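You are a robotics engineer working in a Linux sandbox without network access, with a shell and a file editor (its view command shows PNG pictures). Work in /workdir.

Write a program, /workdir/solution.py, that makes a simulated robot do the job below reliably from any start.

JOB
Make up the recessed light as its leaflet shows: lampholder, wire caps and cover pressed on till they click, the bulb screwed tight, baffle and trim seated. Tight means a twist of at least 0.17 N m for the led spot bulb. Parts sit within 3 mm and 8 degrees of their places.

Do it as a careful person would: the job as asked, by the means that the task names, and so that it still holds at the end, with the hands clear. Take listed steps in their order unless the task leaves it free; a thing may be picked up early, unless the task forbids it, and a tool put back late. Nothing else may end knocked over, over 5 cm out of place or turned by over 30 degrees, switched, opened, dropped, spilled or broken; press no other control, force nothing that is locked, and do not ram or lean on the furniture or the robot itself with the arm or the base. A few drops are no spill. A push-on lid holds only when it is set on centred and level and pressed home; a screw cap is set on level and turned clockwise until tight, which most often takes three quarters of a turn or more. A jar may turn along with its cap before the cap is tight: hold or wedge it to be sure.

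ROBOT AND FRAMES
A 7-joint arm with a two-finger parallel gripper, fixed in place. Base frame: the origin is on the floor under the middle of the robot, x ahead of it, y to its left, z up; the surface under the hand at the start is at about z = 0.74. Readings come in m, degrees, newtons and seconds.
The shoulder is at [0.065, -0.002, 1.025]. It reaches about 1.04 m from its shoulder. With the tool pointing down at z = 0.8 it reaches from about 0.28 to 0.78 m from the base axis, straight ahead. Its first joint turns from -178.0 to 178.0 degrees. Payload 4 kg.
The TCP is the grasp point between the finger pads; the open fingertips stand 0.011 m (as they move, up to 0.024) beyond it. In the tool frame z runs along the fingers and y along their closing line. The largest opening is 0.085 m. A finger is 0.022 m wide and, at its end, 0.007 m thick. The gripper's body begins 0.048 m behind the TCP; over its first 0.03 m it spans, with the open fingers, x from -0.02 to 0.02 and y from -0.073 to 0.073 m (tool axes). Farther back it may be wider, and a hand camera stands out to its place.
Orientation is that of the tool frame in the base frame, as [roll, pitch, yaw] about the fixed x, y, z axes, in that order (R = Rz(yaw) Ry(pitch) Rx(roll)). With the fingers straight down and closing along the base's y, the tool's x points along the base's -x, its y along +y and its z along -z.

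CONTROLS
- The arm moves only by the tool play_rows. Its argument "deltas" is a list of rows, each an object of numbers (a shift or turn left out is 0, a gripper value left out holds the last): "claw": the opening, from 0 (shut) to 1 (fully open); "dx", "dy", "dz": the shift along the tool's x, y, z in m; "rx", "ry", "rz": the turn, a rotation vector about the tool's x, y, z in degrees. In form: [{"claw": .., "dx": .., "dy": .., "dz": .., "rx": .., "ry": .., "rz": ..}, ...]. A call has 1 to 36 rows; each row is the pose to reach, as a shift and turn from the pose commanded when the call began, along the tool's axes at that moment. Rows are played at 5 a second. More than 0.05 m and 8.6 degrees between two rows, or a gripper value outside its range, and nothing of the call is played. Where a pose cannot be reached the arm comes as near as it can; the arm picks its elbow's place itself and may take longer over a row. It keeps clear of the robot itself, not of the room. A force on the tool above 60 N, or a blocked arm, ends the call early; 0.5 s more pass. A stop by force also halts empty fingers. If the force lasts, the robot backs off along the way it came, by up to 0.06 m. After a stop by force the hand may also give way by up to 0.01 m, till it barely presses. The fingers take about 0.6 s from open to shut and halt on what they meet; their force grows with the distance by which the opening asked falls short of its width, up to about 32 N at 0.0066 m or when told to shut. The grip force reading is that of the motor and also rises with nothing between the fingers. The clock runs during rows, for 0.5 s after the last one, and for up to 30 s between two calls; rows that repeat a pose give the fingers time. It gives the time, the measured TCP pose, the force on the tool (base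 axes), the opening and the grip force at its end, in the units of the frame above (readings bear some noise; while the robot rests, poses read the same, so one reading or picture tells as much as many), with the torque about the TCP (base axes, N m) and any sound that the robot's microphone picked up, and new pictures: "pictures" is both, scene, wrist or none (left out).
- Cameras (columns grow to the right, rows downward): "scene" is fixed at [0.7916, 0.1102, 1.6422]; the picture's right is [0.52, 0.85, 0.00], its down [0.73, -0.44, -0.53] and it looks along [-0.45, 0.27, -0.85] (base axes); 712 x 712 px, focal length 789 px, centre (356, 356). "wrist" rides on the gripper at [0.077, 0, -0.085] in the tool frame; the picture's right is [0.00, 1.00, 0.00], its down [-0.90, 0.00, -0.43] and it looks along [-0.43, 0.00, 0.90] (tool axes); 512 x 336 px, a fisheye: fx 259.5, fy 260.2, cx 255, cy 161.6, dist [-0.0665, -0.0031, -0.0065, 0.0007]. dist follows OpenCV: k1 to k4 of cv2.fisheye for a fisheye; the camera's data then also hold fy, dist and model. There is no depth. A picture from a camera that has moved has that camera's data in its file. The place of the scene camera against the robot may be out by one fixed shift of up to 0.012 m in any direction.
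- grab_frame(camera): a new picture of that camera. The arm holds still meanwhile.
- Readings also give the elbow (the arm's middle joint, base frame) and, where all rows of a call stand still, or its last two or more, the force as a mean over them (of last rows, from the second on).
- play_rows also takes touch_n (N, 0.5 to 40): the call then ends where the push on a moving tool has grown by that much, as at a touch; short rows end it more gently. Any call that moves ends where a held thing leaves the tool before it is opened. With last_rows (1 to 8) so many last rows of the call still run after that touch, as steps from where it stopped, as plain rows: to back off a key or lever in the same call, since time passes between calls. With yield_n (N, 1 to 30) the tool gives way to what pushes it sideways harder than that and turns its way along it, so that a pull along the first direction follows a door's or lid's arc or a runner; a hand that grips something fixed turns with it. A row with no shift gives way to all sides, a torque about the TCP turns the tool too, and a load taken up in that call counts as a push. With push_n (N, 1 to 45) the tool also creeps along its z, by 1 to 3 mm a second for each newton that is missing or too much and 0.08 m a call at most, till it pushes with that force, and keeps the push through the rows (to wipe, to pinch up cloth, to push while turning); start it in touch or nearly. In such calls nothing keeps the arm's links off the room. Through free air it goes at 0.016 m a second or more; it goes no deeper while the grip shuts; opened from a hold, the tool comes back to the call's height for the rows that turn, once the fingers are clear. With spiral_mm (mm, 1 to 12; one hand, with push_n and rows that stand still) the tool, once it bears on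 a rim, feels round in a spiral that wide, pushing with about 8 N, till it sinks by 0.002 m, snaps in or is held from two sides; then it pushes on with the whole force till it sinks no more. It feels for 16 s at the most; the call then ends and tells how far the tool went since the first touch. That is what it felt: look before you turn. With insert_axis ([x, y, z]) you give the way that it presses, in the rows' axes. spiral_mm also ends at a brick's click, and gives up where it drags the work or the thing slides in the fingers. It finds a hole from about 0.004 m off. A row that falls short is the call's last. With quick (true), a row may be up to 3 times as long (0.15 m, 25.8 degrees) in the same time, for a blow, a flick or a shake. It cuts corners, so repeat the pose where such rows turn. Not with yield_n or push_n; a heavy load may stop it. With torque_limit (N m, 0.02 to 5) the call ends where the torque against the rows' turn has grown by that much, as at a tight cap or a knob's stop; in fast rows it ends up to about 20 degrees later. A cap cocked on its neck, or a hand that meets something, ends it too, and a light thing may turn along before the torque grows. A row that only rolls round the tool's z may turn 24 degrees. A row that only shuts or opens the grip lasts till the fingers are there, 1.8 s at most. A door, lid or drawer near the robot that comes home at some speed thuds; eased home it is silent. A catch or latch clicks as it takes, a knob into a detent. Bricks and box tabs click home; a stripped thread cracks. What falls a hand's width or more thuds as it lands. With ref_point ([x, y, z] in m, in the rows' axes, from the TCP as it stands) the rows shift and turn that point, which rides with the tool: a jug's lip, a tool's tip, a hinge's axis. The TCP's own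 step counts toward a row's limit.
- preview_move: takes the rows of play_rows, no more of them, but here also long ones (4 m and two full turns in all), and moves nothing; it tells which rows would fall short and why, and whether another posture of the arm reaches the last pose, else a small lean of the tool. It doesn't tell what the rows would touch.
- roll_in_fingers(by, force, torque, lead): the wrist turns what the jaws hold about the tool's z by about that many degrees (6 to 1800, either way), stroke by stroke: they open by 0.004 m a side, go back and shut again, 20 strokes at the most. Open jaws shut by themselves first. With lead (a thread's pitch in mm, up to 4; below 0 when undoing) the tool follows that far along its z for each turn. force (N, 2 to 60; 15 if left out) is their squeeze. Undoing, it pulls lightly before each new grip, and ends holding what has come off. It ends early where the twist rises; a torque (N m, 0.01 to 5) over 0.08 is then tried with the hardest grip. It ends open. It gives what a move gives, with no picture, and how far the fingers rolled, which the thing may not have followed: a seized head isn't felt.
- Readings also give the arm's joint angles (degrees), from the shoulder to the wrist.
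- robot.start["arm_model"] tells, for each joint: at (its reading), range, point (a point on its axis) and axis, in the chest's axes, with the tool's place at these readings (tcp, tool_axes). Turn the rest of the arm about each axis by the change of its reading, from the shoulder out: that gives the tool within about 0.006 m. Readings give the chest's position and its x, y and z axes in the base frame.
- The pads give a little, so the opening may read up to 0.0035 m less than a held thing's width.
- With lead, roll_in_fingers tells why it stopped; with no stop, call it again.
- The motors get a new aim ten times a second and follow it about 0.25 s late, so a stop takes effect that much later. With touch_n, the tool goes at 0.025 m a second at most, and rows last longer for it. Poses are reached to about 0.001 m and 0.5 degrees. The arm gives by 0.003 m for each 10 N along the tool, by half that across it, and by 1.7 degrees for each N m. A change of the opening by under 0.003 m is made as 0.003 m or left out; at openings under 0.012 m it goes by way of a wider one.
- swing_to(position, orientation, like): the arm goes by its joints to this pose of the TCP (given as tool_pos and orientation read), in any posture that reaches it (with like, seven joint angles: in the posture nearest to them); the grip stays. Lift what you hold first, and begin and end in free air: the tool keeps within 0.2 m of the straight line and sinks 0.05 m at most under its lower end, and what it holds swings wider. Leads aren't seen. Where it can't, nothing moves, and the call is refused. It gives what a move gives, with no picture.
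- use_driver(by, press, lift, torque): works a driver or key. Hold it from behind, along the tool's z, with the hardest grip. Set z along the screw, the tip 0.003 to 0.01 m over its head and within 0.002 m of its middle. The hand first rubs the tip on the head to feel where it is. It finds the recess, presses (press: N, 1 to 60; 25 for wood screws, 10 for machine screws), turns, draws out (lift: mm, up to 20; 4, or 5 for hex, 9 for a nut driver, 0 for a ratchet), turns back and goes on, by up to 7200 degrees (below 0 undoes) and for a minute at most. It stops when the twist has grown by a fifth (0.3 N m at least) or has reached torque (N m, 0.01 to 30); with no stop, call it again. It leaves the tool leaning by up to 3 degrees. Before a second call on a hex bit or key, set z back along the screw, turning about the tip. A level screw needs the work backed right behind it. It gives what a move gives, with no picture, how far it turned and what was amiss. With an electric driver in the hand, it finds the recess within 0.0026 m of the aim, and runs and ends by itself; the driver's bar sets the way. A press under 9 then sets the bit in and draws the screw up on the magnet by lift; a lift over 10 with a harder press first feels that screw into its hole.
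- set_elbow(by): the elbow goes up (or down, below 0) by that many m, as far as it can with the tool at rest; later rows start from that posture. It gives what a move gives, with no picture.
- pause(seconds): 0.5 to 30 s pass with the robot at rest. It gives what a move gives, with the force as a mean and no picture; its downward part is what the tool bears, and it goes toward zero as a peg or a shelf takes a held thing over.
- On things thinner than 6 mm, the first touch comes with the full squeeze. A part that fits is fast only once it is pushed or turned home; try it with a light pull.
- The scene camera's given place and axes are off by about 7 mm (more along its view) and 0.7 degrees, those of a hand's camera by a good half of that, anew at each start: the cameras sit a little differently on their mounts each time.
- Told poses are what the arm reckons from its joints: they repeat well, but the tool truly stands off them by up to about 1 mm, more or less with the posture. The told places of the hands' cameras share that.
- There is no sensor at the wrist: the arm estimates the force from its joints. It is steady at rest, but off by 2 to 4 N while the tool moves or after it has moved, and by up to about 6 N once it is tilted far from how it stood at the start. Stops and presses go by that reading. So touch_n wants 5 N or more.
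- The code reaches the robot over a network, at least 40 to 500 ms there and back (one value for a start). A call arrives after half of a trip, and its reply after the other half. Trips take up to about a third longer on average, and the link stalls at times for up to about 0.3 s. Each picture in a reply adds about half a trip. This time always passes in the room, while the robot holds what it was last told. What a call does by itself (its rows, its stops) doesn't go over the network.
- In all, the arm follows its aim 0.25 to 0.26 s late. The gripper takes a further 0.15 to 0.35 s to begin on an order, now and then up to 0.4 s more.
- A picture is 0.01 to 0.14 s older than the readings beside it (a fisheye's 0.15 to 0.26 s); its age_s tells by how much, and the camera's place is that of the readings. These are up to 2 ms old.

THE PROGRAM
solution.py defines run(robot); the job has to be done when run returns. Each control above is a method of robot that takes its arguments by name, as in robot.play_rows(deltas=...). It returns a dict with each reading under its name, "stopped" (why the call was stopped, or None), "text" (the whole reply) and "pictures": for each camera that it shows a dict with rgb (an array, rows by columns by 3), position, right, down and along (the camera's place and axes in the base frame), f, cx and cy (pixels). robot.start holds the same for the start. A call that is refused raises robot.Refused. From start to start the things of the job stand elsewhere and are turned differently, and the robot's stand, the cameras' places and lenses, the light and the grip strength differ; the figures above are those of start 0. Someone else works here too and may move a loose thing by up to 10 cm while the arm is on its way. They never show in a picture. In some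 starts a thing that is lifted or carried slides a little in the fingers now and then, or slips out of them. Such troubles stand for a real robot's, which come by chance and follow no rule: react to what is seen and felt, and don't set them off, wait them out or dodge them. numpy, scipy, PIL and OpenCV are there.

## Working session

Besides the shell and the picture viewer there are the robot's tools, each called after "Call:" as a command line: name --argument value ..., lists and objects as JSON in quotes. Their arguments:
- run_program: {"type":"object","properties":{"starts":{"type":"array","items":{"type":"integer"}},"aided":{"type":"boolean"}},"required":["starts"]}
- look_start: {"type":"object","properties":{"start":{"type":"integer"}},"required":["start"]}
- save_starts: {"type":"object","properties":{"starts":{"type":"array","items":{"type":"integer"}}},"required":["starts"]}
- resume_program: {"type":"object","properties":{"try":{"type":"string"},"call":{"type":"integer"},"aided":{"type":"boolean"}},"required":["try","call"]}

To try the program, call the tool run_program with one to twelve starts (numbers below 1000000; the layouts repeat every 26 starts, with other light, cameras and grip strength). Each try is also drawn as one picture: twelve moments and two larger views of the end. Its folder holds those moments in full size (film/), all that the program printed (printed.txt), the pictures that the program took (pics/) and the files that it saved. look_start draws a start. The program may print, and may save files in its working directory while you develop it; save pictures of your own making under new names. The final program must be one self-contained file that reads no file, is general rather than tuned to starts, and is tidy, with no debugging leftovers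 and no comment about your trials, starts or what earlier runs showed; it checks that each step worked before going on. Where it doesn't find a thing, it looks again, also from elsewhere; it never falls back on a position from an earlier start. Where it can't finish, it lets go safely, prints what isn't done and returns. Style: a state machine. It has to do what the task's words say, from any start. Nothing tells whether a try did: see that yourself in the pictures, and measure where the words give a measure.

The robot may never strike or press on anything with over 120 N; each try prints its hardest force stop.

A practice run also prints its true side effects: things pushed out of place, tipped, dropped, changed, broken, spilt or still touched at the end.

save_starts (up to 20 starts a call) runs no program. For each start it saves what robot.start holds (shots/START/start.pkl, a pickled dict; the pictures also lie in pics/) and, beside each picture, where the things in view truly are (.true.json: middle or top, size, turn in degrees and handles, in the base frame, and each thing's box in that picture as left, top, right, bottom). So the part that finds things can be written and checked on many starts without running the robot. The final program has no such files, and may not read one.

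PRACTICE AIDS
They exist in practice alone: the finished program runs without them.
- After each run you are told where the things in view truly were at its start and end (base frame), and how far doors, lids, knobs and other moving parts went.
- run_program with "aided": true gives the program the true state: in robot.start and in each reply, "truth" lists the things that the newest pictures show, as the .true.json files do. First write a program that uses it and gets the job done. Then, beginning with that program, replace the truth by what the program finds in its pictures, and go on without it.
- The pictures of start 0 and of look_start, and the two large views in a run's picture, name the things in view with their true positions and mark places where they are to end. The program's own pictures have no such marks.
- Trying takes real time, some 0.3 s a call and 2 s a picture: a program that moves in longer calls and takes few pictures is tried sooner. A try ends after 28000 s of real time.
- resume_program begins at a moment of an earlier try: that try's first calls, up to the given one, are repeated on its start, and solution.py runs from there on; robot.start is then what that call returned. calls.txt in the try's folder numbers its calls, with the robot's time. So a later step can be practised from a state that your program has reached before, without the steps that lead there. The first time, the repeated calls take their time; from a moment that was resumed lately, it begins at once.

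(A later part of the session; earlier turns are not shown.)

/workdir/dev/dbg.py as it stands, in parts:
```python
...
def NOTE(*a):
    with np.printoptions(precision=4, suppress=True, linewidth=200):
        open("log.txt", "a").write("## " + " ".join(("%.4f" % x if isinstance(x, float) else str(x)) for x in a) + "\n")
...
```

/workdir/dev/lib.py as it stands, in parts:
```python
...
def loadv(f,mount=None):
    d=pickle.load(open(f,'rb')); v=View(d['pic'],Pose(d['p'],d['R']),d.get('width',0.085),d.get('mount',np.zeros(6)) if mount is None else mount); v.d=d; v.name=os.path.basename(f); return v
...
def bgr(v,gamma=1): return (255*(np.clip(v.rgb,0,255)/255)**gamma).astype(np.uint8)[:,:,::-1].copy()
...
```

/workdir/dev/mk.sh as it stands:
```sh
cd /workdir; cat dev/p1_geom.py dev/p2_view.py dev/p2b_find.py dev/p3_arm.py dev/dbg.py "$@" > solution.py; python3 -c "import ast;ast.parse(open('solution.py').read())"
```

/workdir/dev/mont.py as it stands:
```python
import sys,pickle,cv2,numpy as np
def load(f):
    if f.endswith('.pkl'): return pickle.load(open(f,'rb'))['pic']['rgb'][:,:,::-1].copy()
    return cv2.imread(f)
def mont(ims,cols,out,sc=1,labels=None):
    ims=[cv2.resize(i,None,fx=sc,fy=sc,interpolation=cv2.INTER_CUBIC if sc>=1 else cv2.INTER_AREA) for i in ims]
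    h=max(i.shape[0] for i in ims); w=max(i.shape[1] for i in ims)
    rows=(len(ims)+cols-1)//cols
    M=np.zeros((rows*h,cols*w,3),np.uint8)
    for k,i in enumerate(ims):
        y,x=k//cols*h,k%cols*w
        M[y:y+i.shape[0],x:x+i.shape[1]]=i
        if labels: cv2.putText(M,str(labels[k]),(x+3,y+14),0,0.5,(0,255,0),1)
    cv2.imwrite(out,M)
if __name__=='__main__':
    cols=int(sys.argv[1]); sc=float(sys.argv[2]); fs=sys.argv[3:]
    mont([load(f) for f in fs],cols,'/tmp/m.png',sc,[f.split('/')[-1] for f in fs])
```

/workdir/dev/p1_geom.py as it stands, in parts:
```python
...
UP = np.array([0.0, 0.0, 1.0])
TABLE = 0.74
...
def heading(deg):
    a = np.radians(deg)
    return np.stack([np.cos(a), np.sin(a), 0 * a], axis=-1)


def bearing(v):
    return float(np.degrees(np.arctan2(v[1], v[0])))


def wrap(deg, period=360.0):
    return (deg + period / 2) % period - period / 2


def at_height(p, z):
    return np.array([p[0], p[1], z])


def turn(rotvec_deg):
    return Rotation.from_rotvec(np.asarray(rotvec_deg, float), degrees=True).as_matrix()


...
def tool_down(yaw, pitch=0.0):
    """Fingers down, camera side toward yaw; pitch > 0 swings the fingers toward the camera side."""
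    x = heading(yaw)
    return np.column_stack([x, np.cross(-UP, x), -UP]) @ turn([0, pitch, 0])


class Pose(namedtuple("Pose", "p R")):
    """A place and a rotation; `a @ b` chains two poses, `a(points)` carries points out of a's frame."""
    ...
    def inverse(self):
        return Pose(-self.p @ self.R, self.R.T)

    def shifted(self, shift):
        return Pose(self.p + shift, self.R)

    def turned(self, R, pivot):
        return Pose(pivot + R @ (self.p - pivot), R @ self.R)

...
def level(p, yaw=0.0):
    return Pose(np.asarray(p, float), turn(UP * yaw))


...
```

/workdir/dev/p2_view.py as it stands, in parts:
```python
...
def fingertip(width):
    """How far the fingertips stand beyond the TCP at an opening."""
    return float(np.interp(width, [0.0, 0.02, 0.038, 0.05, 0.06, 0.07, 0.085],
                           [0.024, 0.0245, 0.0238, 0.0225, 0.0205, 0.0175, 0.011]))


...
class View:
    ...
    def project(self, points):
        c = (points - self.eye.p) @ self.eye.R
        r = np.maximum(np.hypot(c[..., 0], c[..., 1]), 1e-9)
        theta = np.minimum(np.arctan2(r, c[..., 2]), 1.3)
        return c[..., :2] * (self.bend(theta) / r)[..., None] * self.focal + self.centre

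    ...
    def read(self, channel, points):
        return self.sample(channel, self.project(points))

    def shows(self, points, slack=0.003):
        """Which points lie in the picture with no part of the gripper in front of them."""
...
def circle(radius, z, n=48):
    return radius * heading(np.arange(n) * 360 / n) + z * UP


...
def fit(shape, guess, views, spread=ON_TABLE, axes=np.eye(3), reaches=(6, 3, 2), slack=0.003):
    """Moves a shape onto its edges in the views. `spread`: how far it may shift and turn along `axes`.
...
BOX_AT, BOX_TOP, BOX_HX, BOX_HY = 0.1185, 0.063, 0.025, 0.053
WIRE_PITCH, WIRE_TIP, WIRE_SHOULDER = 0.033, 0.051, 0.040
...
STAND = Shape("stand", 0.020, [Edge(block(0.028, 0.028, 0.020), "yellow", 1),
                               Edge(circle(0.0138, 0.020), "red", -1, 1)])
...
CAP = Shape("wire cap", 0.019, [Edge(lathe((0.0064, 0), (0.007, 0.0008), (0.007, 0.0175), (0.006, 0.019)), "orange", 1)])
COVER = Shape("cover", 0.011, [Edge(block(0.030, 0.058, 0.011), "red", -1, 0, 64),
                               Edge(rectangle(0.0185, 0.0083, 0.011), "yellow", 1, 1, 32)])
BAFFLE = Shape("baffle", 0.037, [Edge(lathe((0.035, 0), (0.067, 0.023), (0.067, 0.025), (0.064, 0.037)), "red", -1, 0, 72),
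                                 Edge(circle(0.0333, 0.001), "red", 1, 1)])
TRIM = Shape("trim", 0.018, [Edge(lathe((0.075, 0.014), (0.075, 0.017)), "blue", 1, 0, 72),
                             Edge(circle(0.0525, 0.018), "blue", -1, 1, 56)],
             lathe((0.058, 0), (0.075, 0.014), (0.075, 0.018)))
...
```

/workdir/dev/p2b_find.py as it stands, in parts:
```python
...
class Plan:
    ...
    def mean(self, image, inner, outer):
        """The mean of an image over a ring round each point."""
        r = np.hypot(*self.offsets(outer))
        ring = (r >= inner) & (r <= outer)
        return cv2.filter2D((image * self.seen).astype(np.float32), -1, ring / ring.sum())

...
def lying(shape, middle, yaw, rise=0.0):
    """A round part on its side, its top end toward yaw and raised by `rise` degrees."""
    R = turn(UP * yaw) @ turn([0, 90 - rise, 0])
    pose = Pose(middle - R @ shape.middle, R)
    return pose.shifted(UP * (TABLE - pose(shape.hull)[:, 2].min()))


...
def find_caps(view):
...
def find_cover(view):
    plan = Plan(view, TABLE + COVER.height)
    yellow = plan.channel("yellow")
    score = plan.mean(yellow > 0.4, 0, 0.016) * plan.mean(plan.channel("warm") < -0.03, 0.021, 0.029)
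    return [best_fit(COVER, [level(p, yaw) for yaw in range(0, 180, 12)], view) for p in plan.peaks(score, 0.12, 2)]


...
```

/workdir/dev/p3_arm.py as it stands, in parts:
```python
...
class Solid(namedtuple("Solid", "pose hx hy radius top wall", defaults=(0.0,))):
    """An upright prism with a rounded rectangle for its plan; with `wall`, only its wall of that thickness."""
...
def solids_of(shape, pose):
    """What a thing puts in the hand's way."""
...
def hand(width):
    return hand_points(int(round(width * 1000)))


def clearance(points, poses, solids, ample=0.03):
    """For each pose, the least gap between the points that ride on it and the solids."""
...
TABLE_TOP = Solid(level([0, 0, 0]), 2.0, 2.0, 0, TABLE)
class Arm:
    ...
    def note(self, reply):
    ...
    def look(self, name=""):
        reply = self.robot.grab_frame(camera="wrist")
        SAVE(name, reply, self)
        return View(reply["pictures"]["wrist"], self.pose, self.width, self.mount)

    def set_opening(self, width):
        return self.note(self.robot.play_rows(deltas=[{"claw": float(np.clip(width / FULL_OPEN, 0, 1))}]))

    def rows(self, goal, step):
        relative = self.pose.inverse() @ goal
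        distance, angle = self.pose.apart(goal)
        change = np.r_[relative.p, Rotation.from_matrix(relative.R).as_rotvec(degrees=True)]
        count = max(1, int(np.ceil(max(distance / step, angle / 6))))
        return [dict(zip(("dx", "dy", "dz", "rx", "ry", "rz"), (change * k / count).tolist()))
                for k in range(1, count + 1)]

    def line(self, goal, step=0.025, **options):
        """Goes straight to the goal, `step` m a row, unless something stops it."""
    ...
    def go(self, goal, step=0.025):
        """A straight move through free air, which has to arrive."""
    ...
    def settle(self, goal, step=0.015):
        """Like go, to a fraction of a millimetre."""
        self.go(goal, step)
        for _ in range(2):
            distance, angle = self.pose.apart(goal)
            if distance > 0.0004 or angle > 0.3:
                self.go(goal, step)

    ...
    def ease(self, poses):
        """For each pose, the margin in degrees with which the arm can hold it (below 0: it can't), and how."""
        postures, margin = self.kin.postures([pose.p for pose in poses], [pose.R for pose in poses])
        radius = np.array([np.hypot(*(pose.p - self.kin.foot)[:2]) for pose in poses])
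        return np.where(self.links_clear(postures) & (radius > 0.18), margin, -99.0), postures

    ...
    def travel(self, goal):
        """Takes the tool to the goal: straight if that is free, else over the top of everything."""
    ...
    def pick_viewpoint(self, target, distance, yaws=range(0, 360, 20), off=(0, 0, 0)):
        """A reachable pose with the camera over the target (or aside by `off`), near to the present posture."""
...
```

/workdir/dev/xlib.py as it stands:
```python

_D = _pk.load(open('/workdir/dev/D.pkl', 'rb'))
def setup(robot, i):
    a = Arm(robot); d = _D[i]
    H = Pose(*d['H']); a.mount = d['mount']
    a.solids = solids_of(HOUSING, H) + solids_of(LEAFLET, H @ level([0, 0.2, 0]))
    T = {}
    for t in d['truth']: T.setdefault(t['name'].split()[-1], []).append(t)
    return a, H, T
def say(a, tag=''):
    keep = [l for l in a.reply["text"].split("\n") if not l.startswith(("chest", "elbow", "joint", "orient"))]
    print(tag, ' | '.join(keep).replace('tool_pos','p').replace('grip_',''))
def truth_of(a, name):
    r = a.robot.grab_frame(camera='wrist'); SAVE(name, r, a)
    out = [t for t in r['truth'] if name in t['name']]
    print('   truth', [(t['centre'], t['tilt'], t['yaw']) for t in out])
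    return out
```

View /tmp/m.png

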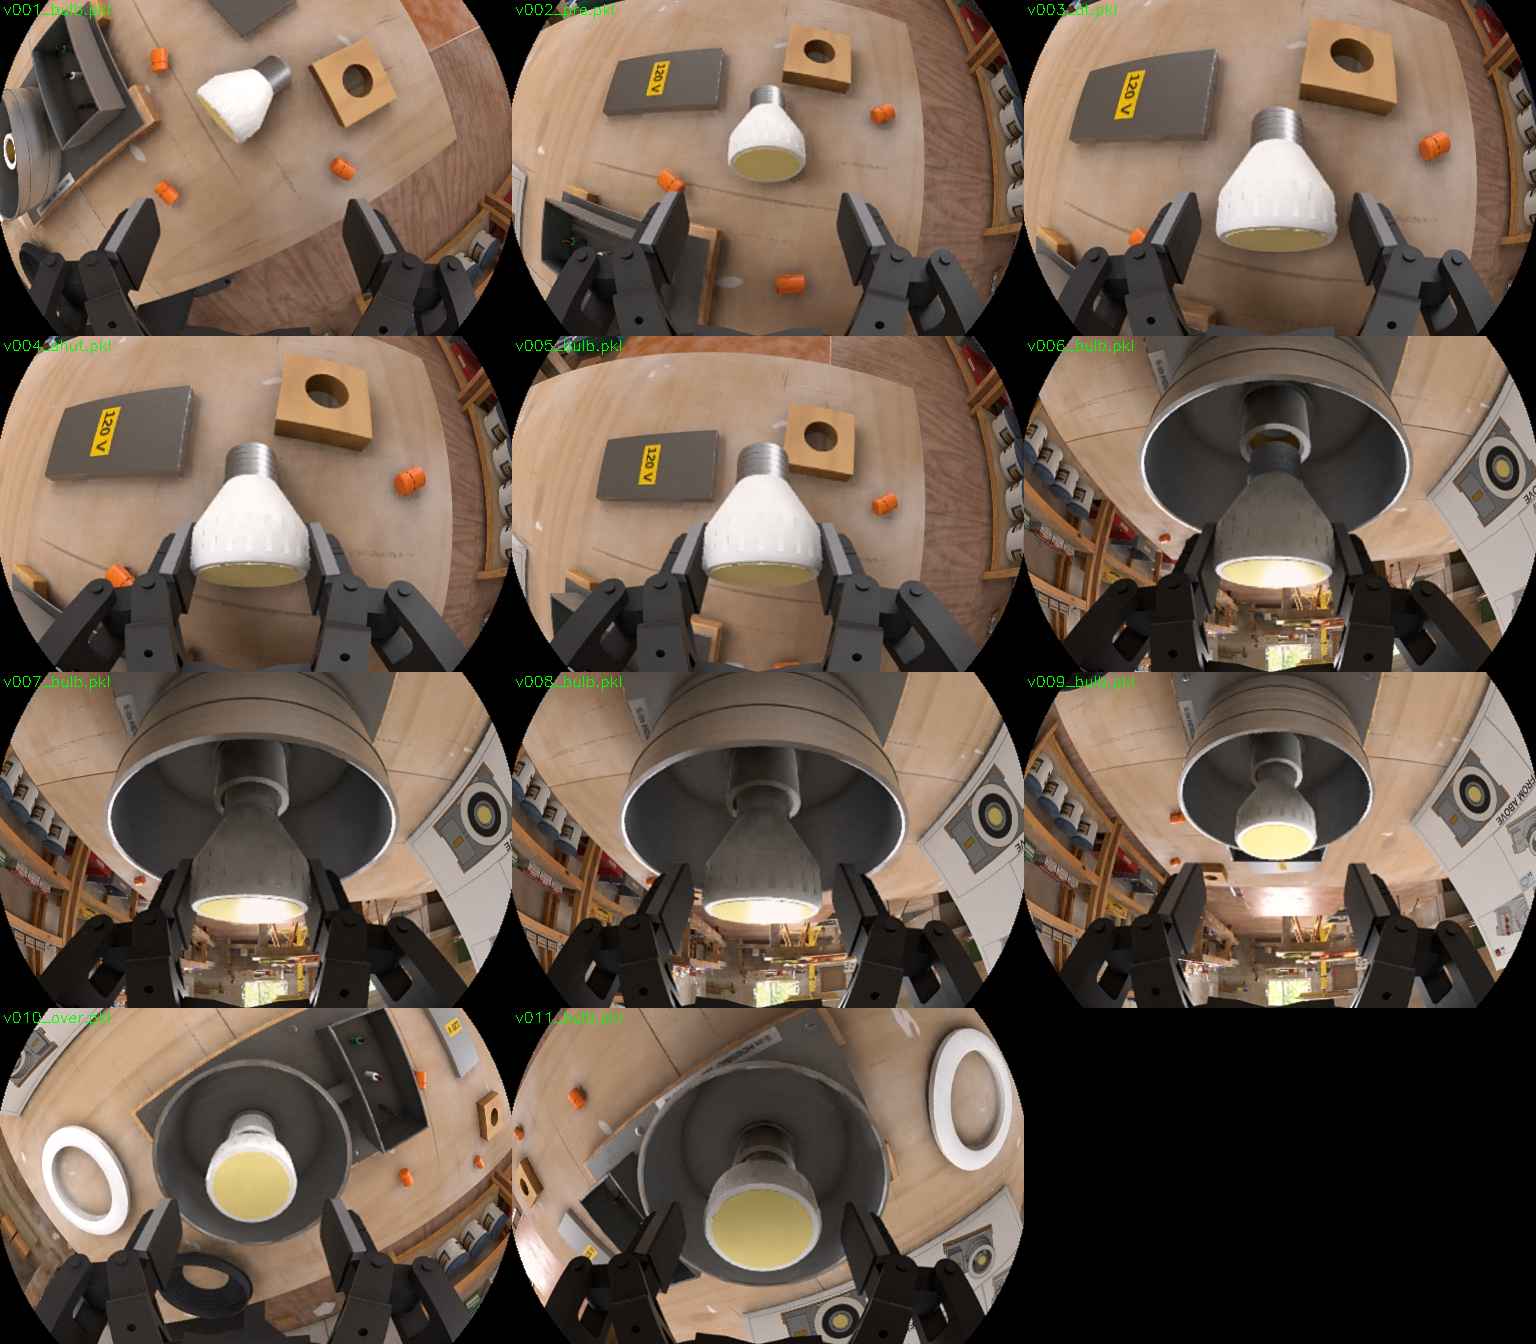

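```bash
cd /workdir; cat > /tmp/a.py <<'E'
import sys; sys.path.insert(0,'/workdir/dev')
from lib import *
D=pickle.load(open('/workdir/dev/D.pkl','rb'))
ims=[];labs=[];errs=[]
for i,d in D.items():
    for f in sorted(glob.glob(d['dir']+'/v*_cap.pkl')):
        v=loadv(f,d['mount'])
        ts=[t for t in d['truth'] if 'cap' in t['name']]
        t=min(ts,key=lambda t:np.linalg.norm(v.project(np.array(t['centre']))-(255,100)))
        c=np.array(t['centre'])
        fs=find_caps(v)
        if not fs: print('none',f); continue
        F=min(fs,key=lambda f:np.linalg.norm(f.pose(CAP.middle)-c)); P=F.pose
        e=P(CAP.middle)-c; errs.append([e@P.axis,e@np.cross(UP,P.axis),wrap(bearing(P.axis)-t['yaw'],180),F.quality])
        # rectified
        eye=P.inverse()(v.eye.p); a0=bearing(eye)
        zs=np.linspace(-0.003,0.022,100); an=a0+np.linspace(-70,70,64)
        pts=0.007*heading(an)[:,None]+zs[None,:,None]*UP
        px=v.project(P(pts)).astype(np.float32)
        ims.append(cv2.remap(bgr(v),px,None,cv2.INTER_CUBIC))
        pr=v.read('red',P(pts))[10:54].mean(0)
        g=lambda z:np.interp(z,zs,pr)
        dip=lambda z:max((g(z+k-0.002)+g(z+k+0.002))/2/g(z+k)-1 for k in (-0.0008,-0.0004,0,0.0004,0.0008))
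        labs.append(f'{i} {100*dip(0.0065):.0f} {100*dip(0.0125):.0f}')
errs=np.array(errs); print(np.abs(errs).max(0),errs.std(0),errs[:,3].min())
mont(ims,12,'/tmp/m.png',1.2,labs)
E
python3 /tmp/a.py
```

```text
[ 0.0016  0.0021 89.7168  1.    ] [ 0.0005  0.0007 10.4254  0.0283] 0.7708333333333334
```

View /tmp/m.png

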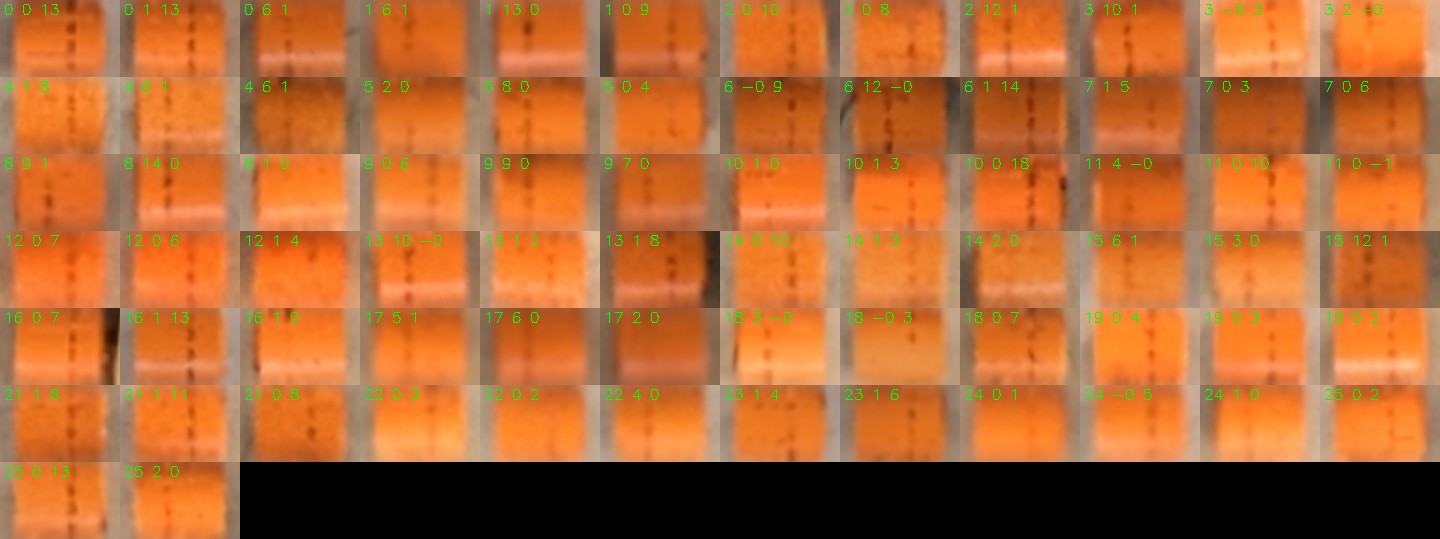

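```bash
cd /workdir; cat > /tmp/a.py <<'E'
import sys; sys.path.insert(0,'/workdir/dev')
from lib import *
D=pickle.load(open('/workdir/dev/D.pkl','rb'))
ims=[];labs=[];rows=[]
for i,d in D.items():
    V=[loadv(f,d['mount']) for f in sorted(glob.glob(d['dir']+'/v*.pkl'))]
    for t in d['truth']:
        if 'cap' not in t['name']: continue
        c=np.array(t['centre']); P=lying(CAP,c,t['yaw'])
        for sgn in (1,-1):
            best=None
            for v in V:
                r=v.eye.p-c; dist=np.linalg.norm(r); cs=sgn*r@P.axis/dist
                if v.shows(P(CAP.hull)).all() and cs>0.5 and (best is None or cs/dist>best[0]): best=(cs/dist,v,dist,cs)
            if best is None or best[2]>0.3: continue
            v=best[1]; F=fit(CAP,P,[v],reaches=(4,2,2))
            if F.quality<0.7: continue
            Q=F.pose; z=0.019*(sgn>0)
            g=np.linspace(-0.009,0.009,72); x,y=np.meshgrid(g,g,indexing='ij')
            px=v.project(Q(np.stack([x,y,0*x+z],-1))).astype(np.float32)
            inner=v.read('red',Q(np.vstack([circle(0.001,z,8),circle(0.0025,z,16)]))).mean(); ring=v.read('red',Q(circle(0.0055,z))).mean()
            rows.append((inner/ring,cv2.remap(bgr(v),px,None,cv2.INTER_CUBIC),f'{i} {inner/ring:.2f} {best[2]*100:.0f}'))
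rows.sort(key=lambda r:r[0])
mont([r[1] for r in rows],13,'/tmp/m.png',1.5,[r[2] for r in rows])
E
python3 /tmp/a.py
```

```text
(no output)
```

View /tmp/m.png

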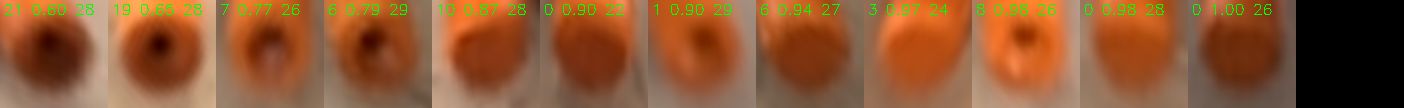

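```bash
cd /workdir; tail -1 runs/013_start0/calls.txt; cat > dev/x5.py <<'E'

def groove(v,P):
    a0=bearing(P.inverse()(v.eye.p)); zs=np.linspace(-0.003,0.022,100); an=a0+np.linspace(-50,50,30)
    pr=v.read('red',P(0.007*heading(an)[:,None]+zs[None,:,None]*UP)).mean(0)
    g=lambda z:np.interp(z,zs,pr)
    dip=lambda z:max((g(z+k-0.002)+g(z+k+0.002))/2/g(z+k)-1 for k in (-0.0008,-0.0004,0,0.0004,0.0008))
    return dip(0.0125)-dip(0.0065)
def run(robot):
    a,H,T=setup(robot,0)
    a.solids+=[Solid(H,0,0,0.026,0.846)]
    others=solids_of(COVER,level([0.633,0.527,TABLE],-171))+solids_of(STAND,level([0.6746,0.39,TABLE]))+solids_of(BAFFLE,level([0.198,0.374,TABLE]))
    a.solids+=others
    for n,wy in ((1,-0.033),(2,0.0),(0,0.033)):
        p=np.array(sorted(T['cap'],key=lambda t:-t['centre'][1])[n]['centre'])
        a.set_opening(0.06)
        a.travel(a.pick_viewpoint(p,0.16) or a.pick_viewpoint(p,0.2)); v=a.look('cap')
        f=min(find_caps(v),key=lambda f:np.linalg.norm(f.pose.p-p)); B=f.pose
        e=groove(v,B)
        if e<0: B=B.turned(turn(UP*180),B(CAP.middle))
        print(f.quality,B(CAP.middle),B.axis,e)
        yaw=bearing(B.axis); best=[]
        for pitch in (60,55,50,45,40,30):
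          for flip in (0,180):
            R=tool_down(yaw,-pitch)
            apex=at_height(B([0,0,0.0135]),TABLE+0.0015)
            g=Pose(apex-R@[0.011,0,fingertip(0.014)],R@turn([0,0,flip]))
            grip=g.inverse()@B
            goals=[H@level([BOX_AT,wy,WIRE_SHOULDER+0.003],y)@grip.inverse() for y in range(0,360,15)]
            m=a.ease(goals)[0]; cl=clearance(hand(0.02),goals,a.solids)
            k=np.argmax(np.minimum(m,12)+1000*cl)
            c0=clearance(hand(0.03),[g],a.solids)[0]; c1=clearance(hand(0.03)[hand(0.03)[:,2]<-0.02],[g],[TABLE_TOP])[0]; m0=a.ease([g])[0][0]
            NOTE(pitch,flip,m0,c0,c1,m[k],cl[k],k*15)
            if m0>10 and min(c0,c1)>0.003 and m[k]>10: best.append((cl[k]+0.002*(flip>0),pitch,flip,g,goals[k],grip))
        if not best: print('none'); continue
        c,pitch,flip,g,goal,grip=max(best,key=lambda b:b[0]); print(c,pitch,flip)
        a.set_opening(0.03); a.travel(g.shifted(UP*0.04)); a.look('pre')
        a.settle(g.shifted(UP*0.006)); a.settle(g); a.look('at')
        a.set_opening(0); say(a,'shut')
        a.go(g.shifted(UP*0.05)); a.look('up')
        a.load=grip(CAP.hull)
        a.travel(goal.shifted(UP*0.04))
        a.settle(goal.shifted(UP*0.012)); say(a,'hover'); a.look('hover')
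        a.line(goal.shifted(-UP*0.008),0.001,touch_n=6); say(a,'touch'); truth_of(a,'cap')
        if n==2:
            for f in (15,30):
                a.note(robot.play_rows(deltas=[{}]*6,push_n=f,insert_axis=(a.pose.R.T@-UP).tolist())); say(a,f'push{f}')
        a.set_opening(0.02); a.load=np.zeros((0,3))
        a.go(a.pose.shifted(UP*0.04)); truth_of(a,'cap')
E
sh dev/mk.sh dev/xlib.py dev/x5.py
```

```text
68 196.7 s grab_frame
```

Call:
resume_program --try "013_start0" --call 67 --aided true

```text
start 0: the program ran to its end; ended at 310 s after 65 calls; force stops 0; side effects: none; picture: runs/014_start0/film.png
truly, at the start (base frame, m): light baffle middle [0.198, 0.374, 0.758], turned -52.0 degrees; light trim ring middle [0.145, 0.576, 0.749], turned -8.0 degrees; porcelain lampholder middle [0.341, 0.632, 0.759], turned -124.0 degrees; led spot bulb middle [0.597, 0.422, 0.76], turned 10.0 degrees; push-on wire cap middle [0.544, 0.486, 0.747], turned -115.0 degrees; push-on wire cap middle [0.489, 0.387, 0.747], turned 100.0 degrees; push-on wire cap middle [0.632, 0.329, 0.747], turned 121.0 degrees; splice cover middle [0.633, 0.527, 0.745], turned -171.0 degrees
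truly, at the end (base frame, m): light baffle middle [0.198, 0.374, 0.758], turned -52.0 degrees; light trim ring middle [0.145, 0.576, 0.749], turned -8.0 degrees; porcelain lampholder middle [0.36, 0.52, 0.781], turned -128.0 degrees; led spot bulb middle [0.36, 0.52, 0.812], turned -173.0 degrees; push-on wire cap middle [0.544, 0.486, 0.747], turned -115.0 degrees; push-on wire cap middle [0.484, 0.534, 0.769], turned 31.0 degrees; push-on wire cap middle [0.478, 0.52, 0.79], turned -89.0 degrees; splice cover middle [0.633, 0.527, 0.745], turned -171.0 degrees
1.0 [0.48879599 0.38614666 0.747     ] [-1.88860445e-01  9.82003937e-01  2.22044605e-16] 0.13868958317755675
0.0014037802970146267 30 180
shut t: 221.1 | p: [0.4878, 0.3933, 0.7681] | force: [-1.3, 0.3, 2.5] | mean force: [-1.2, 0.19, 2.19] | torque: [0.07, 0.04, 0.23] | width: 0.0141 | force: 32.0
hover t: 237.1 | p: [0.4786, 0.468, 0.8142] | force: [-1.6, 4.9, 13.1] | torque: [0.04, -0.61, -0.22] | width: 0.0141 | force: 32.0
touch t: 239.1 | p: [0.4786, 0.468, 0.8143] | force: [-2.7, -0.2, 2.9] | torque: [-0.02, -0.64, -0.16] | width: 0.0141 | force: 31.9 | stopped in row 6: the force on the tool changed by as much as was asked; the commanded pose now lies on the row's line, as far along as the tool got
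   truth [([0.544, 0.486, 0.747], 90, -115.0), ([0.478, 0.489, 0.808], 0, -90.0), ([0.632, 0.329, 0.747], 90, 121.0)]
   truth [([0.544, 0.486, 0.747], 90, -115.0), ([0.484, 0.534, 0.769], 88, 31.0), ([0.632, 0.329, 0.747], 90, 121.0)]
1.0 [0.63178491 0.32931138 0.747     ] [-5.12909015e-01  8.58442976e-01  2.22044605e-16] 0.15926421564339144
0.0029999999999999662 40 180
shut t: 270.9 | p: [0.626, 0.3391, 0.7677] | force: [-1.2, 2.7, -0.1] | mean force: [-1.21, 2.76, -0.1] | torque: [-0.29, 0.14, 0.13] | width: 0.0141 | force: 31.4
hover t: 286.2 | p: [0.479, 0.5005, 0.816] | force: [-1.9, -1.5, 2.0] | torque: [0.13, -0.52, -0.17] | width: 0.0141 | force: 31.9
touch t: 288.9 | p: [0.4785, 0.4998, 0.8109] | force: [-3.2, -2.7, 2.7] | torque: [0.11, -0.57, -0.2] | width: 0.0141 | force: 31.5 | stopped in row 10: the force on the tool changed by as much as was asked; the commanded pose now lies on the row's line, as far along as the tool got
   truth [([0.544, 0.486, 0.747], 90, -115.0), ([0.484, 0.534, 0.769], 88, 31.0), ([0.479, 0.521, 0.799], 4, -89.0)]
push15 t: 291.0 | p: [0.4786, 0.499, 0.8027] | force: [-5.5, -5.2, 10.5] | mean force: [-5.08, -4.72, 8.53] | torque: [0.09, -0.58, -0.09] | width: 0.0141 | force: 31.2
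push30 t: 292.9 | p: [0.4785, 0.4992, 0.8005] | force: [-9.5, -13.7, 30.0] | mean force: [-8.79, -12.2, 25.91] | torque: [0.31, -0.55, 0.03] | width: 0.0141 | force: 31.7 | heard: snap
   truth [([0.544, 0.486, 0.747], 90, -115.0), ([0.484, 0.534, 0.769], 88, 31.0), ([0.478, 0.52, 0.79], 0, -89.0)]
0.9791666666666666 [0.54427724 0.48600298 0.747     ] [-4.23353324e-01 -9.05964659e-01  2.22044605e-16] -0.05337957809340721
none
```

```bash
cd /workdir; grep '^##' runs/014_start0/log.txt | grep -v pic | cut -c1-120; python3 dev/mont.py 4 0.9 runs/014_start0/v*.pkl
```

```text
## 60 0 -99.0000 -0.0375 -0.0185 40.2722 0.0000 0
## 60 180 -99.0000 -0.0037 0.0153 40.2584 -0.0000 0
## 55 0 -99.0000 -0.0251 -0.0061 40.2225 -0.0006 0
## 55 180 -99.0000 -0.0014 0.0248 57.2685 -0.0008 120
## 50 0 -99.0000 -0.0127 0.0063 23.4299 -0.0008 75
## 50 180 -99.0000 -0.0008 0.0284 23.4316 -0.0008 75
## 45 0 -99.0000 -0.0008 0.0187 52.4333 -0.0009 120
## 45 180 -99.0000 -0.0003 0.0300 52.9717 -0.0009 120
## 40 0 -99.0000 -0.0004 0.0300 31.5954 -0.0009 90
## 40 180 -99.0000 -0.0002 0.0300 42.2404 -0.0009 90
## 30 0 31.5053 0.0005 0.0300 17.4031 -0.0006 90
## 30 180 31.4795 0.0085 0.0300 42.5346 -0.0006 90
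## 60 0 -99.0000 -0.0008 -0.0185 44.1807 0.0020 0
## 60 180 -99.0000 -0.0000 0.0153 33.5998 0.0020 90
## 55 0 23.7341 0.0005 -0.0061 32.2931 0.0020 90
## 55 180 23.6999 0.0005 0.0248 32.3087 0.0020 90
## 50 0 28.1433 0.0000 0.0063 33.2326 0.0020 90
## 50 180 28.1120 0.0018 0.0284 33.2433 0.0020 90
## 45 0 32.2914 0.0029 0.0187 36.1458 0.0020 90
## 45 180 32.2616 0.0029 0.0300 36.1514 0.0020 90
## 40 0 36.1875 0.0044 0.0300 35.1958 0.0010 90
## 40 180 36.1583 0.0044 0.0300 40.5123 0.0010 90
## 30 0 43.1012 0.0078 0.0300 19.9305 0.0005 90
## 30 180 43.0722 0.0078 0.0300 45.6689 0.0005 90
## 60 0 32.3607 -0.0074 -0.0185 48.4610 0.0000 0
## 60 180 36.9266 -0.0074 0.0153 48.4444 0.0000 0
## 55 0 34.8428 -0.0064 -0.0061 47.5208 -0.0006 0
## 55 180 38.6252 -0.0064 0.0248 55.0687 -0.0008 120
## 50 0 34.0109 -0.0055 0.0063 19.6474 -0.0008 75
## 50 180 33.9687 -0.0055 0.0284 19.6537 -0.0008 75
## 45 0 25.7904 -0.0051 0.0187 24.4231 -0.0008 75
## 45 180 23.4279 -0.0051 0.0300 48.4422 -0.0008 105
## 40 0 18.8859 -0.0047 0.0300 30.5554 -0.0009 135
## 40 180 18.8868 -0.0047 0.0300 30.5286 -0.0009 135
## 30 0 17.4910 -0.0039 0.0300 44.7041 -0.0009 120
## 30 180 17.4729 -0.0039 0.0300 44.6927 -0.0009 120
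```

View /tmp/m.png

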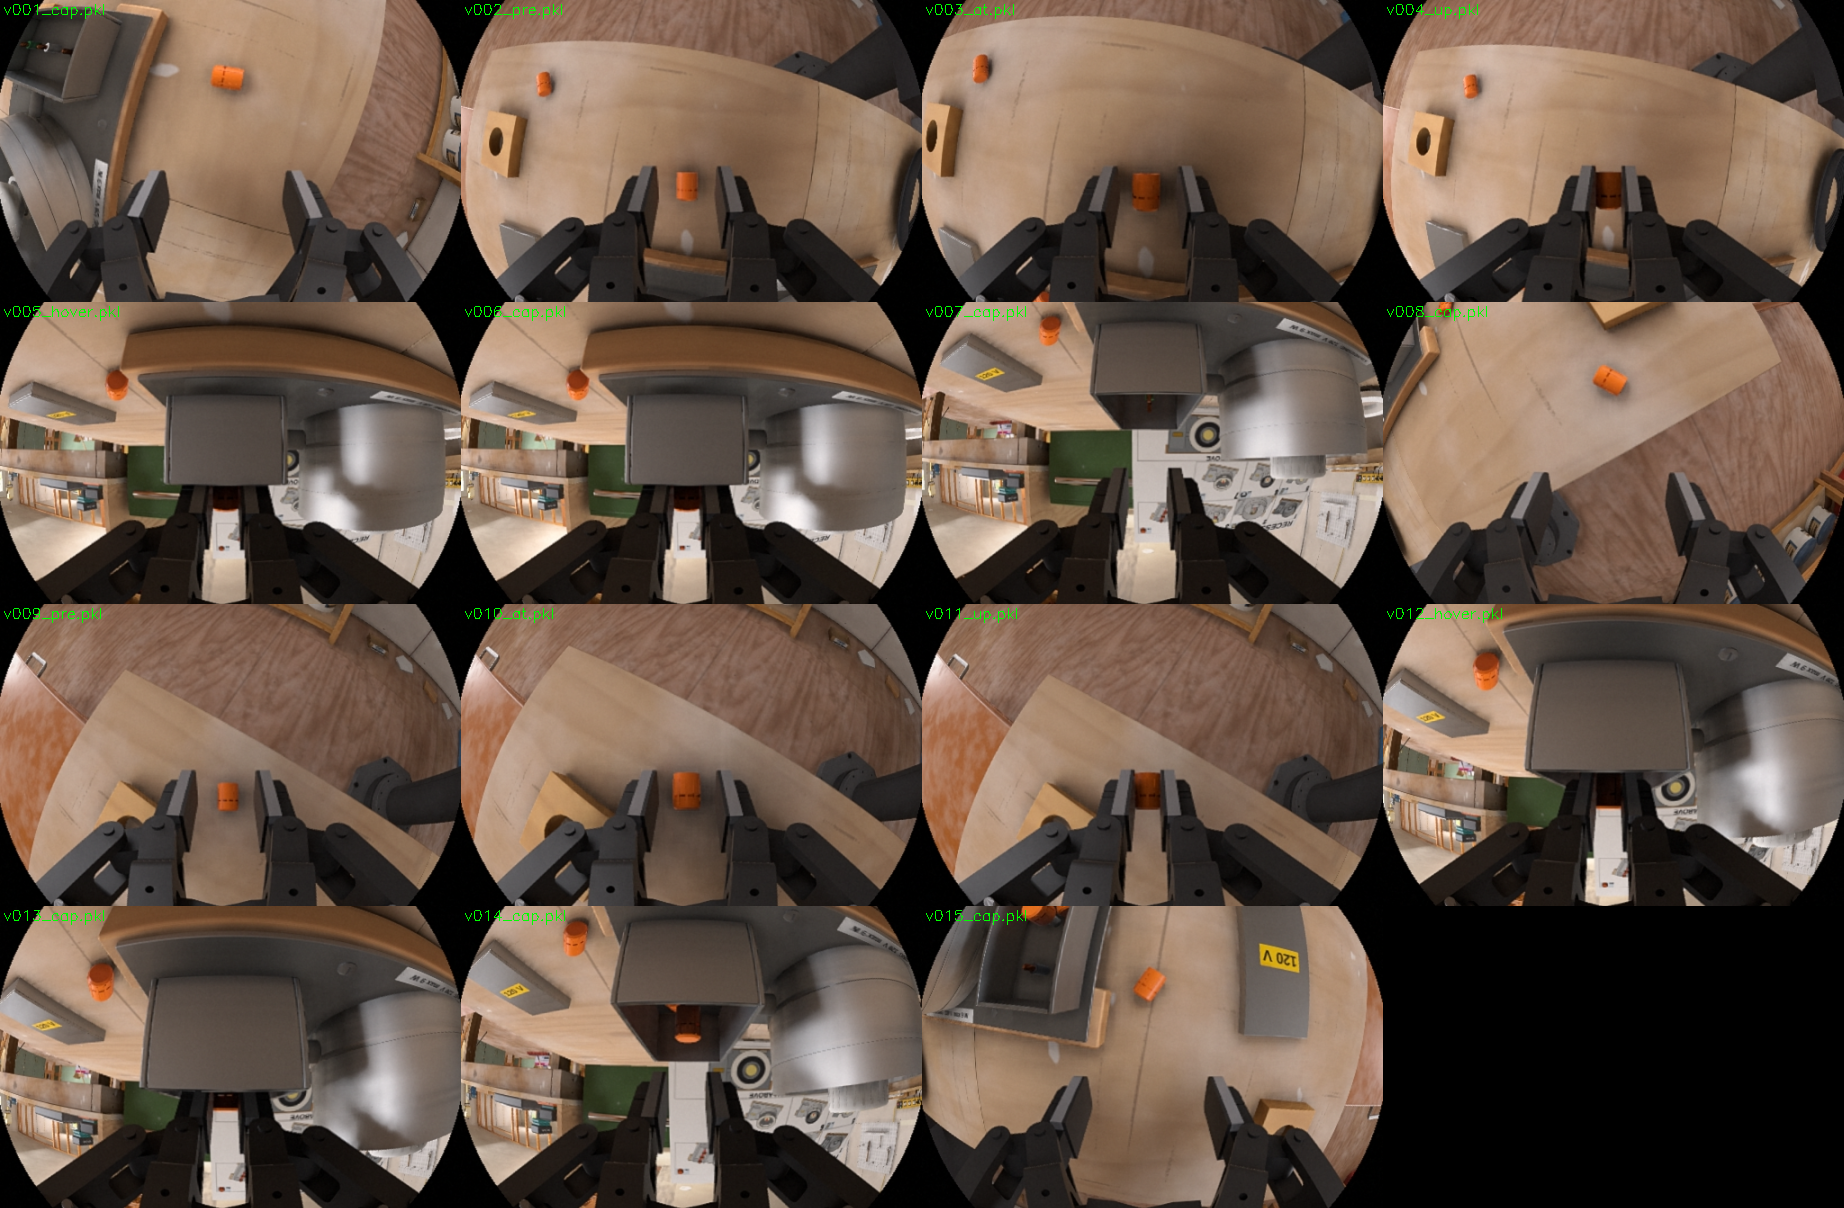

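```bash
cd /workdir; cat > dev/x6.py <<'E'

def run(robot):
    a,H,T=setup(robot,0)
    a.solids+=[Solid(H,0,0,0.026,0.846)]
    # cover
    C=level([0.633,0.527,TABLE],-171)
    a.travel(a.pick_viewpoint(C.p,0.2)); v=a.look('cover'); C=max(find_cover(v),key=lambda f:f.quality).pose
    best=[]
    for fl in (90,270):
      for pitch in (0,15,-15,30,-30):
        R=tool_down(bearing(C.R[:,0])+fl,pitch)
        g=Pose(C.p-R[:,2]*fingertip(0.06),R); g=g.shifted(UP*(TABLE+0.0015-g(hand(0.06))[:,2].min()))
        grip=g.inverse()@C
        for y in (0,180):
            goal=H@level([BOX_AT,0,BOX_TOP-0.009],y)@grip.inverse()
            m=a.ease([g,goal])[0]; cl=clearance(hand(0.066),[goal],a.solids)[0]
            NOTE(fl,pitch,y,m,cl)
            if m.min()>10: best.append((abs(pitch),g,goal,grip))
    _,g,goal,grip=min(best,key=lambda b:b[0]); print('pitch',_)
    a.set_opening(0.075); a.travel(g.shifted(UP*0.05)); a.settle(g); a.look('at'); a.set_opening(0); say(a,'shut')
    a.go(g.shifted(UP*0.06)); truth_of(a,'cover'); a.load=grip(COVER.hull)
    a.travel(goal.shifted(UP*0.05)); a.settle(goal.shifted(UP*0.014)); truth_of(a,'cover')
    a.line(goal.shifted(-UP*0.005),0.0015,touch_n=6); say(a,'touch'); truth_of(a,'cover')
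    for f in (15,30,42):
        a.note(robot.play_rows(deltas=[{}]*6,push_n=f,insert_axis=(a.pose.R.T@-UP).tolist())); say(a,f'push{f}')
    a.set_opening(0.066); a.load=np.zeros((0,3)); a.go(a.pose.shifted(UP*0.06)); truth_of(a,'cover')
    for name,shape,r,z,w,op,gz in (('baffle',BAFFLE,0.0625,0.027,0.003,0.02,0.067),('ring',TRIM,0.0638,0.002,0.0225,0.04,0.090)):
        p=at_height(T[name][0]['centre'],TABLE); side=bearing(a.kin.foot-p) if name=='ring' else bearing(p-a.kin.foot)
        g=Pose(p+r*heading(side)+UP*(z+fingertip(w)),tool_down(side+90))
        grip=g.inverse()@level(p)
        goal=level(H([0,0,gz]),bearing(a.kin.foot-H.p)-side)@grip.inverse()
        a.set_opening(op); a.travel(g.shifted(UP*0.06)); a.look('pre'); a.settle(g); say(a,'at'); a.look('at'); a.set_opening(0); say(a,'shut')
        a.go(g.shifted(UP*0.06)); truth_of(a,name); a.load=grip(shape.hull)
        a.travel(goal.shifted(UP*0.06)); a.settle(goal.shifted(UP*0.03)); truth_of(a,name)
        a.line(goal.shifted(-UP*0.01),0.002,touch_n=6); say(a,'touch'); truth_of(a,name)
        a.set_opening(w+0.012); a.load=np.zeros((0,3)); a.go(a.pose.shifted(UP*0.06)); truth_of(a,name)
    a.travel(a.pick_viewpoint(H([0,0,0.1]),0.22)); a.look('end')
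E
sh dev/mk.sh dev/xlib.py dev/x6.py
```

```text
(no output)
```

Call:
resume_program --try "013_start0" --call 67 --aided true

```text
start 0: the program crashed; ended at 251 s after 36 calls; force stops 0; side effects: none; picture: runs/015_start0/film.png
truly, at the start (base frame, m): light baffle middle [0.198, 0.374, 0.758], turned -52.0 degrees; light trim ring middle [0.145, 0.576, 0.749], turned -8.0 degrees; porcelain lampholder middle [0.341, 0.632, 0.759], turned -124.0 degrees; led spot bulb middle [0.597, 0.422, 0.76], turned 10.0 degrees; push-on wire cap middle [0.544, 0.486, 0.747], turned -115.0 degrees; push-on wire cap middle [0.489, 0.387, 0.747], turned 100.0 degrees; push-on wire cap middle [0.632, 0.329, 0.747], turned 121.0 degrees; splice cover middle [0.633, 0.527, 0.745], turned -171.0 degrees
truly, at the end (base frame, m): light baffle middle [0.203, 0.383, 0.758], turned -48.0 degrees; light trim ring middle [0.145, 0.576, 0.749], turned -8.0 degrees; porcelain lampholder middle [0.36, 0.52, 0.781], turned -128.0 degrees; led spot bulb middle [0.36, 0.52, 0.812], turned -173.0 degrees; push-on wire cap middle [0.544, 0.486, 0.747], turned -115.0 degrees; push-on wire cap middle [0.489, 0.387, 0.747], turned 100.0 degrees; push-on wire cap middle [0.632, 0.329, 0.747], turned 121.0 degrees; splice cover middle [0.478, 0.52, 0.799], turned -180.0 degrees; recessed light leaflet middle [0.3, 0.816, 0.873], turned -2.0 degrees
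pitch 30
shut t: 217.9 | p: [0.6341, 0.5174, 0.7646] | force: [-3.1, -0.3, 1.2] | mean force: [-2.62, -0.37, 1.1] | torque: [0.02, -0.68, -0.06] | width: 0.0601 | force: 31.8
   truth [([0.631, 0.528, 0.807], 0, -171.0)]
   truth [([0.478, 0.52, 0.814], 1, -180.0)]
touch t: 229.2 | p: [0.4787, 0.51, 0.8192] | force: [-1.7, 0.3, 3.1] | torque: [-0.13, -0.43, -0.02] | width: 0.0601 | force: 31.5 | stopped in row 15: the force on the tool changed by as much as was asked; the commanded pose now lies on the row's line, as far along as the tool got
   truth [([0.478, 0.52, 0.8], 0, -180.0)]
push15 t: 231.2 | p: [0.4785, 0.5105, 0.8188] | force: [-4.9, -3.7, 14.8] | mean force: [-4.29, -2.98, 12.19] | torque: [-0.12, -0.31, 0.0] | width: 0.0601 | force: 31.8
push30 t: 233.0 | p: [0.4784, 0.5114, 0.8125] | force: [-8.0, -8.0, 25.7] | mean force: [-7.8, -7.43, 23.58] | torque: [0.15, -0.26, -0.14] | width: 0.0601 | force: 31.4 | heard: snap
push42 t: 234.9 | p: [0.4783, 0.5123, 0.8083] | force: [-10.7, -8.1, 40.2] | mean force: [-9.86, -8.54, 35.67] | torque: [-0.06, 0.76, 0.19] | width: 0.0601 | force: 31.9
   truth [([0.478, 0.52, 0.799], 0, -180.0)]
at t: 248.1 | p: [0.2196, 0.4327, 0.791] | force: [-1.5, -1.4, 1.7] | torque: [0.19, -0.21, 0.04] | width: 0.0205 | force: 0.1
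shut t: 249.6 | p: [0.2197, 0.4328, 0.7912] | force: [-1.4, -1.2, 1.7] | mean force: [-1.42, -1.34, 1.67] | torque: [0.19, -0.24, 0.04] | width: 0.004 | force: 27.7
Traceback (most recent call last):
  File "solution.py", line 912, in run
    a.go(g.shifted(UP*0.06)); truth_of(a,name); a.load=grip(shape.hull)
    ~~~~^^^^^^^^^^^^^^^^^^^^
  File "solution.py", line 736, in go
    raise Fault("a move was stopped: " + self.reply["stopped"])
<run_path>.Fault: a move was stopped: stopped in row 4: the held thing left the tool; the commanded pose is now the measured one
```

```bash
cd /workdir; tail -8 runs/015_start0/log.txt | cut -c1-400; grep '^## [0-9]' runs/015_start0/log.txt | head -20; python3 dev/mont.py 3 1.1 runs/015_start0/v*.pkl runs/015_start0/film/11*.png; cat runs/015_start0/calls.txt | tail -12
```

```text
t: 242.6 | p: [0.4795, 0.5116, 0.9021] | o: [-178.6, -31.1, 89.9] | force: [-0.7, 0.8, 0.8] | torque: [0.05, -0.27, 0.06] | width: 0.0205 | force: 0.1 | q: [35.1, 43.3, -7.6, 78.9, -29.3, 42.2, 69.7]
t: 245.0 | p: [0.2191, 0.4321, 0.9001] | o: [-179.9, 0.1, 159.9] | force: [-2.2, 2.1, 1.7] | torque: [-0.34, -0.25, 0.07] | width: 0.0205 | force: 0.0 | q: [67.8, 29.3, -2.8, 96.2, 1.9, 54.7, 88.5]
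t: 246.2 | p: [0.2198, 0.4333, 0.8506] | o: [-179.9, 0.0, 159.8] | force: [-2.5, 0.8, 1.2] | torque: [0.0, -0.36, 0.01] | width: 0.0205 | force: 0.1 | q: [67.5, 33.8, -3.2, 99.4, 2.5, 47.0, 87.9]
## pic v007_pre.pkl
t: 248.1 | p: [0.2196, 0.4327, 0.791] | o: [-179.9, 0.0, 159.8] | force: [-1.5, -1.4, 1.7] | torque: [0.19, -0.21, 0.04] | width: 0.0205 | force: 0.1 | q: [68.1, 39.8, -2.2, 102.4, 2.4, 38.0, 88.0]
## pic v008_at.pkl
t: 249.6 | p: [0.2197, 0.4328, 0.7912] | o: [-179.9, 0.1, 159.8] | force: [-1.4, -1.2, 1.7] | mean force: [-1.42, -1.34, 1.67] | torque: [0.19, -0.24, 0.04] | width: 0.004 | force: 27.7 | q: [68.1, 39.7, -2.3, 102.4, 2.4, 38.0, 88.0]
t: 250.8 | p: [0.2203, 0.432, 0.8513] | o: [179.7, 0.0, 159.3] | force: [-2.1, 2.6, 1.3] | torque: [-0.34, -0.34, 0.13] | width: 0.0 | force: 23.5 | q: [67.3, 33.4, -3.3, 100.0, 2.5, 46.4, 87.5] | stopped in row 4: the held thing left the tool; the commanded pose is now the measured one
## 90 0 0 [-99.      45.1152] 0.0060
## 90 0 180 [-99.      33.8353] 0.0060
## 90 15 0 [ 0.8022 48.687 ] 0.0046
## 90 15 180 [  0.8022 -99.    ] 0.0046
## 90 -15 0 [-99. -99.] 0.0046
## 90 -15 180 [-99.      47.1611] 0.0046
## 90 30 0 [33.9544 34.3134] 0.0020
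## 90 30 180 [ 33.9544 -99.    ] 0.0020
## 90 -30 0 [-99. -99.] 0.0020
## 90 -30 180 [-99.      34.3331] 0.0020
## 270 0 0 [-99.      33.8353] 0.0060
## 270 0 180 [-99.      45.1152] 0.0060
## 270 15 0 [-99. -99.] 0.0046
## 270 15 180 [-99.     48.687] 0.0046
## 270 -15 0 [ 0.3258 47.1611] 0.0046
## 270 -15 180 [  0.3258 -99.    ] 0.0046
## 270 30 0 [-99. -99.] 0.0020
## 270 30 180 [-99.      34.3134] 0.0020
## 270 -30 0 [33.876  34.3331] 0.0020
## 270 -30 180 [ 33.876 -99.   ] 0.0020
92 238.4 s play_rows
93 239.7 s play_rows
94 239.8 s grab_frame
95 241.3 s play_rows
96 242.6 s play_rows
97 245.0 s swing_to
98 246.2 s play_rows
99 246.4 s grab_frame
100 248.1 s play_rows
101 248.2 s grab_frame
102 249.6 s play_rows
103 250.8 s play_rows
```

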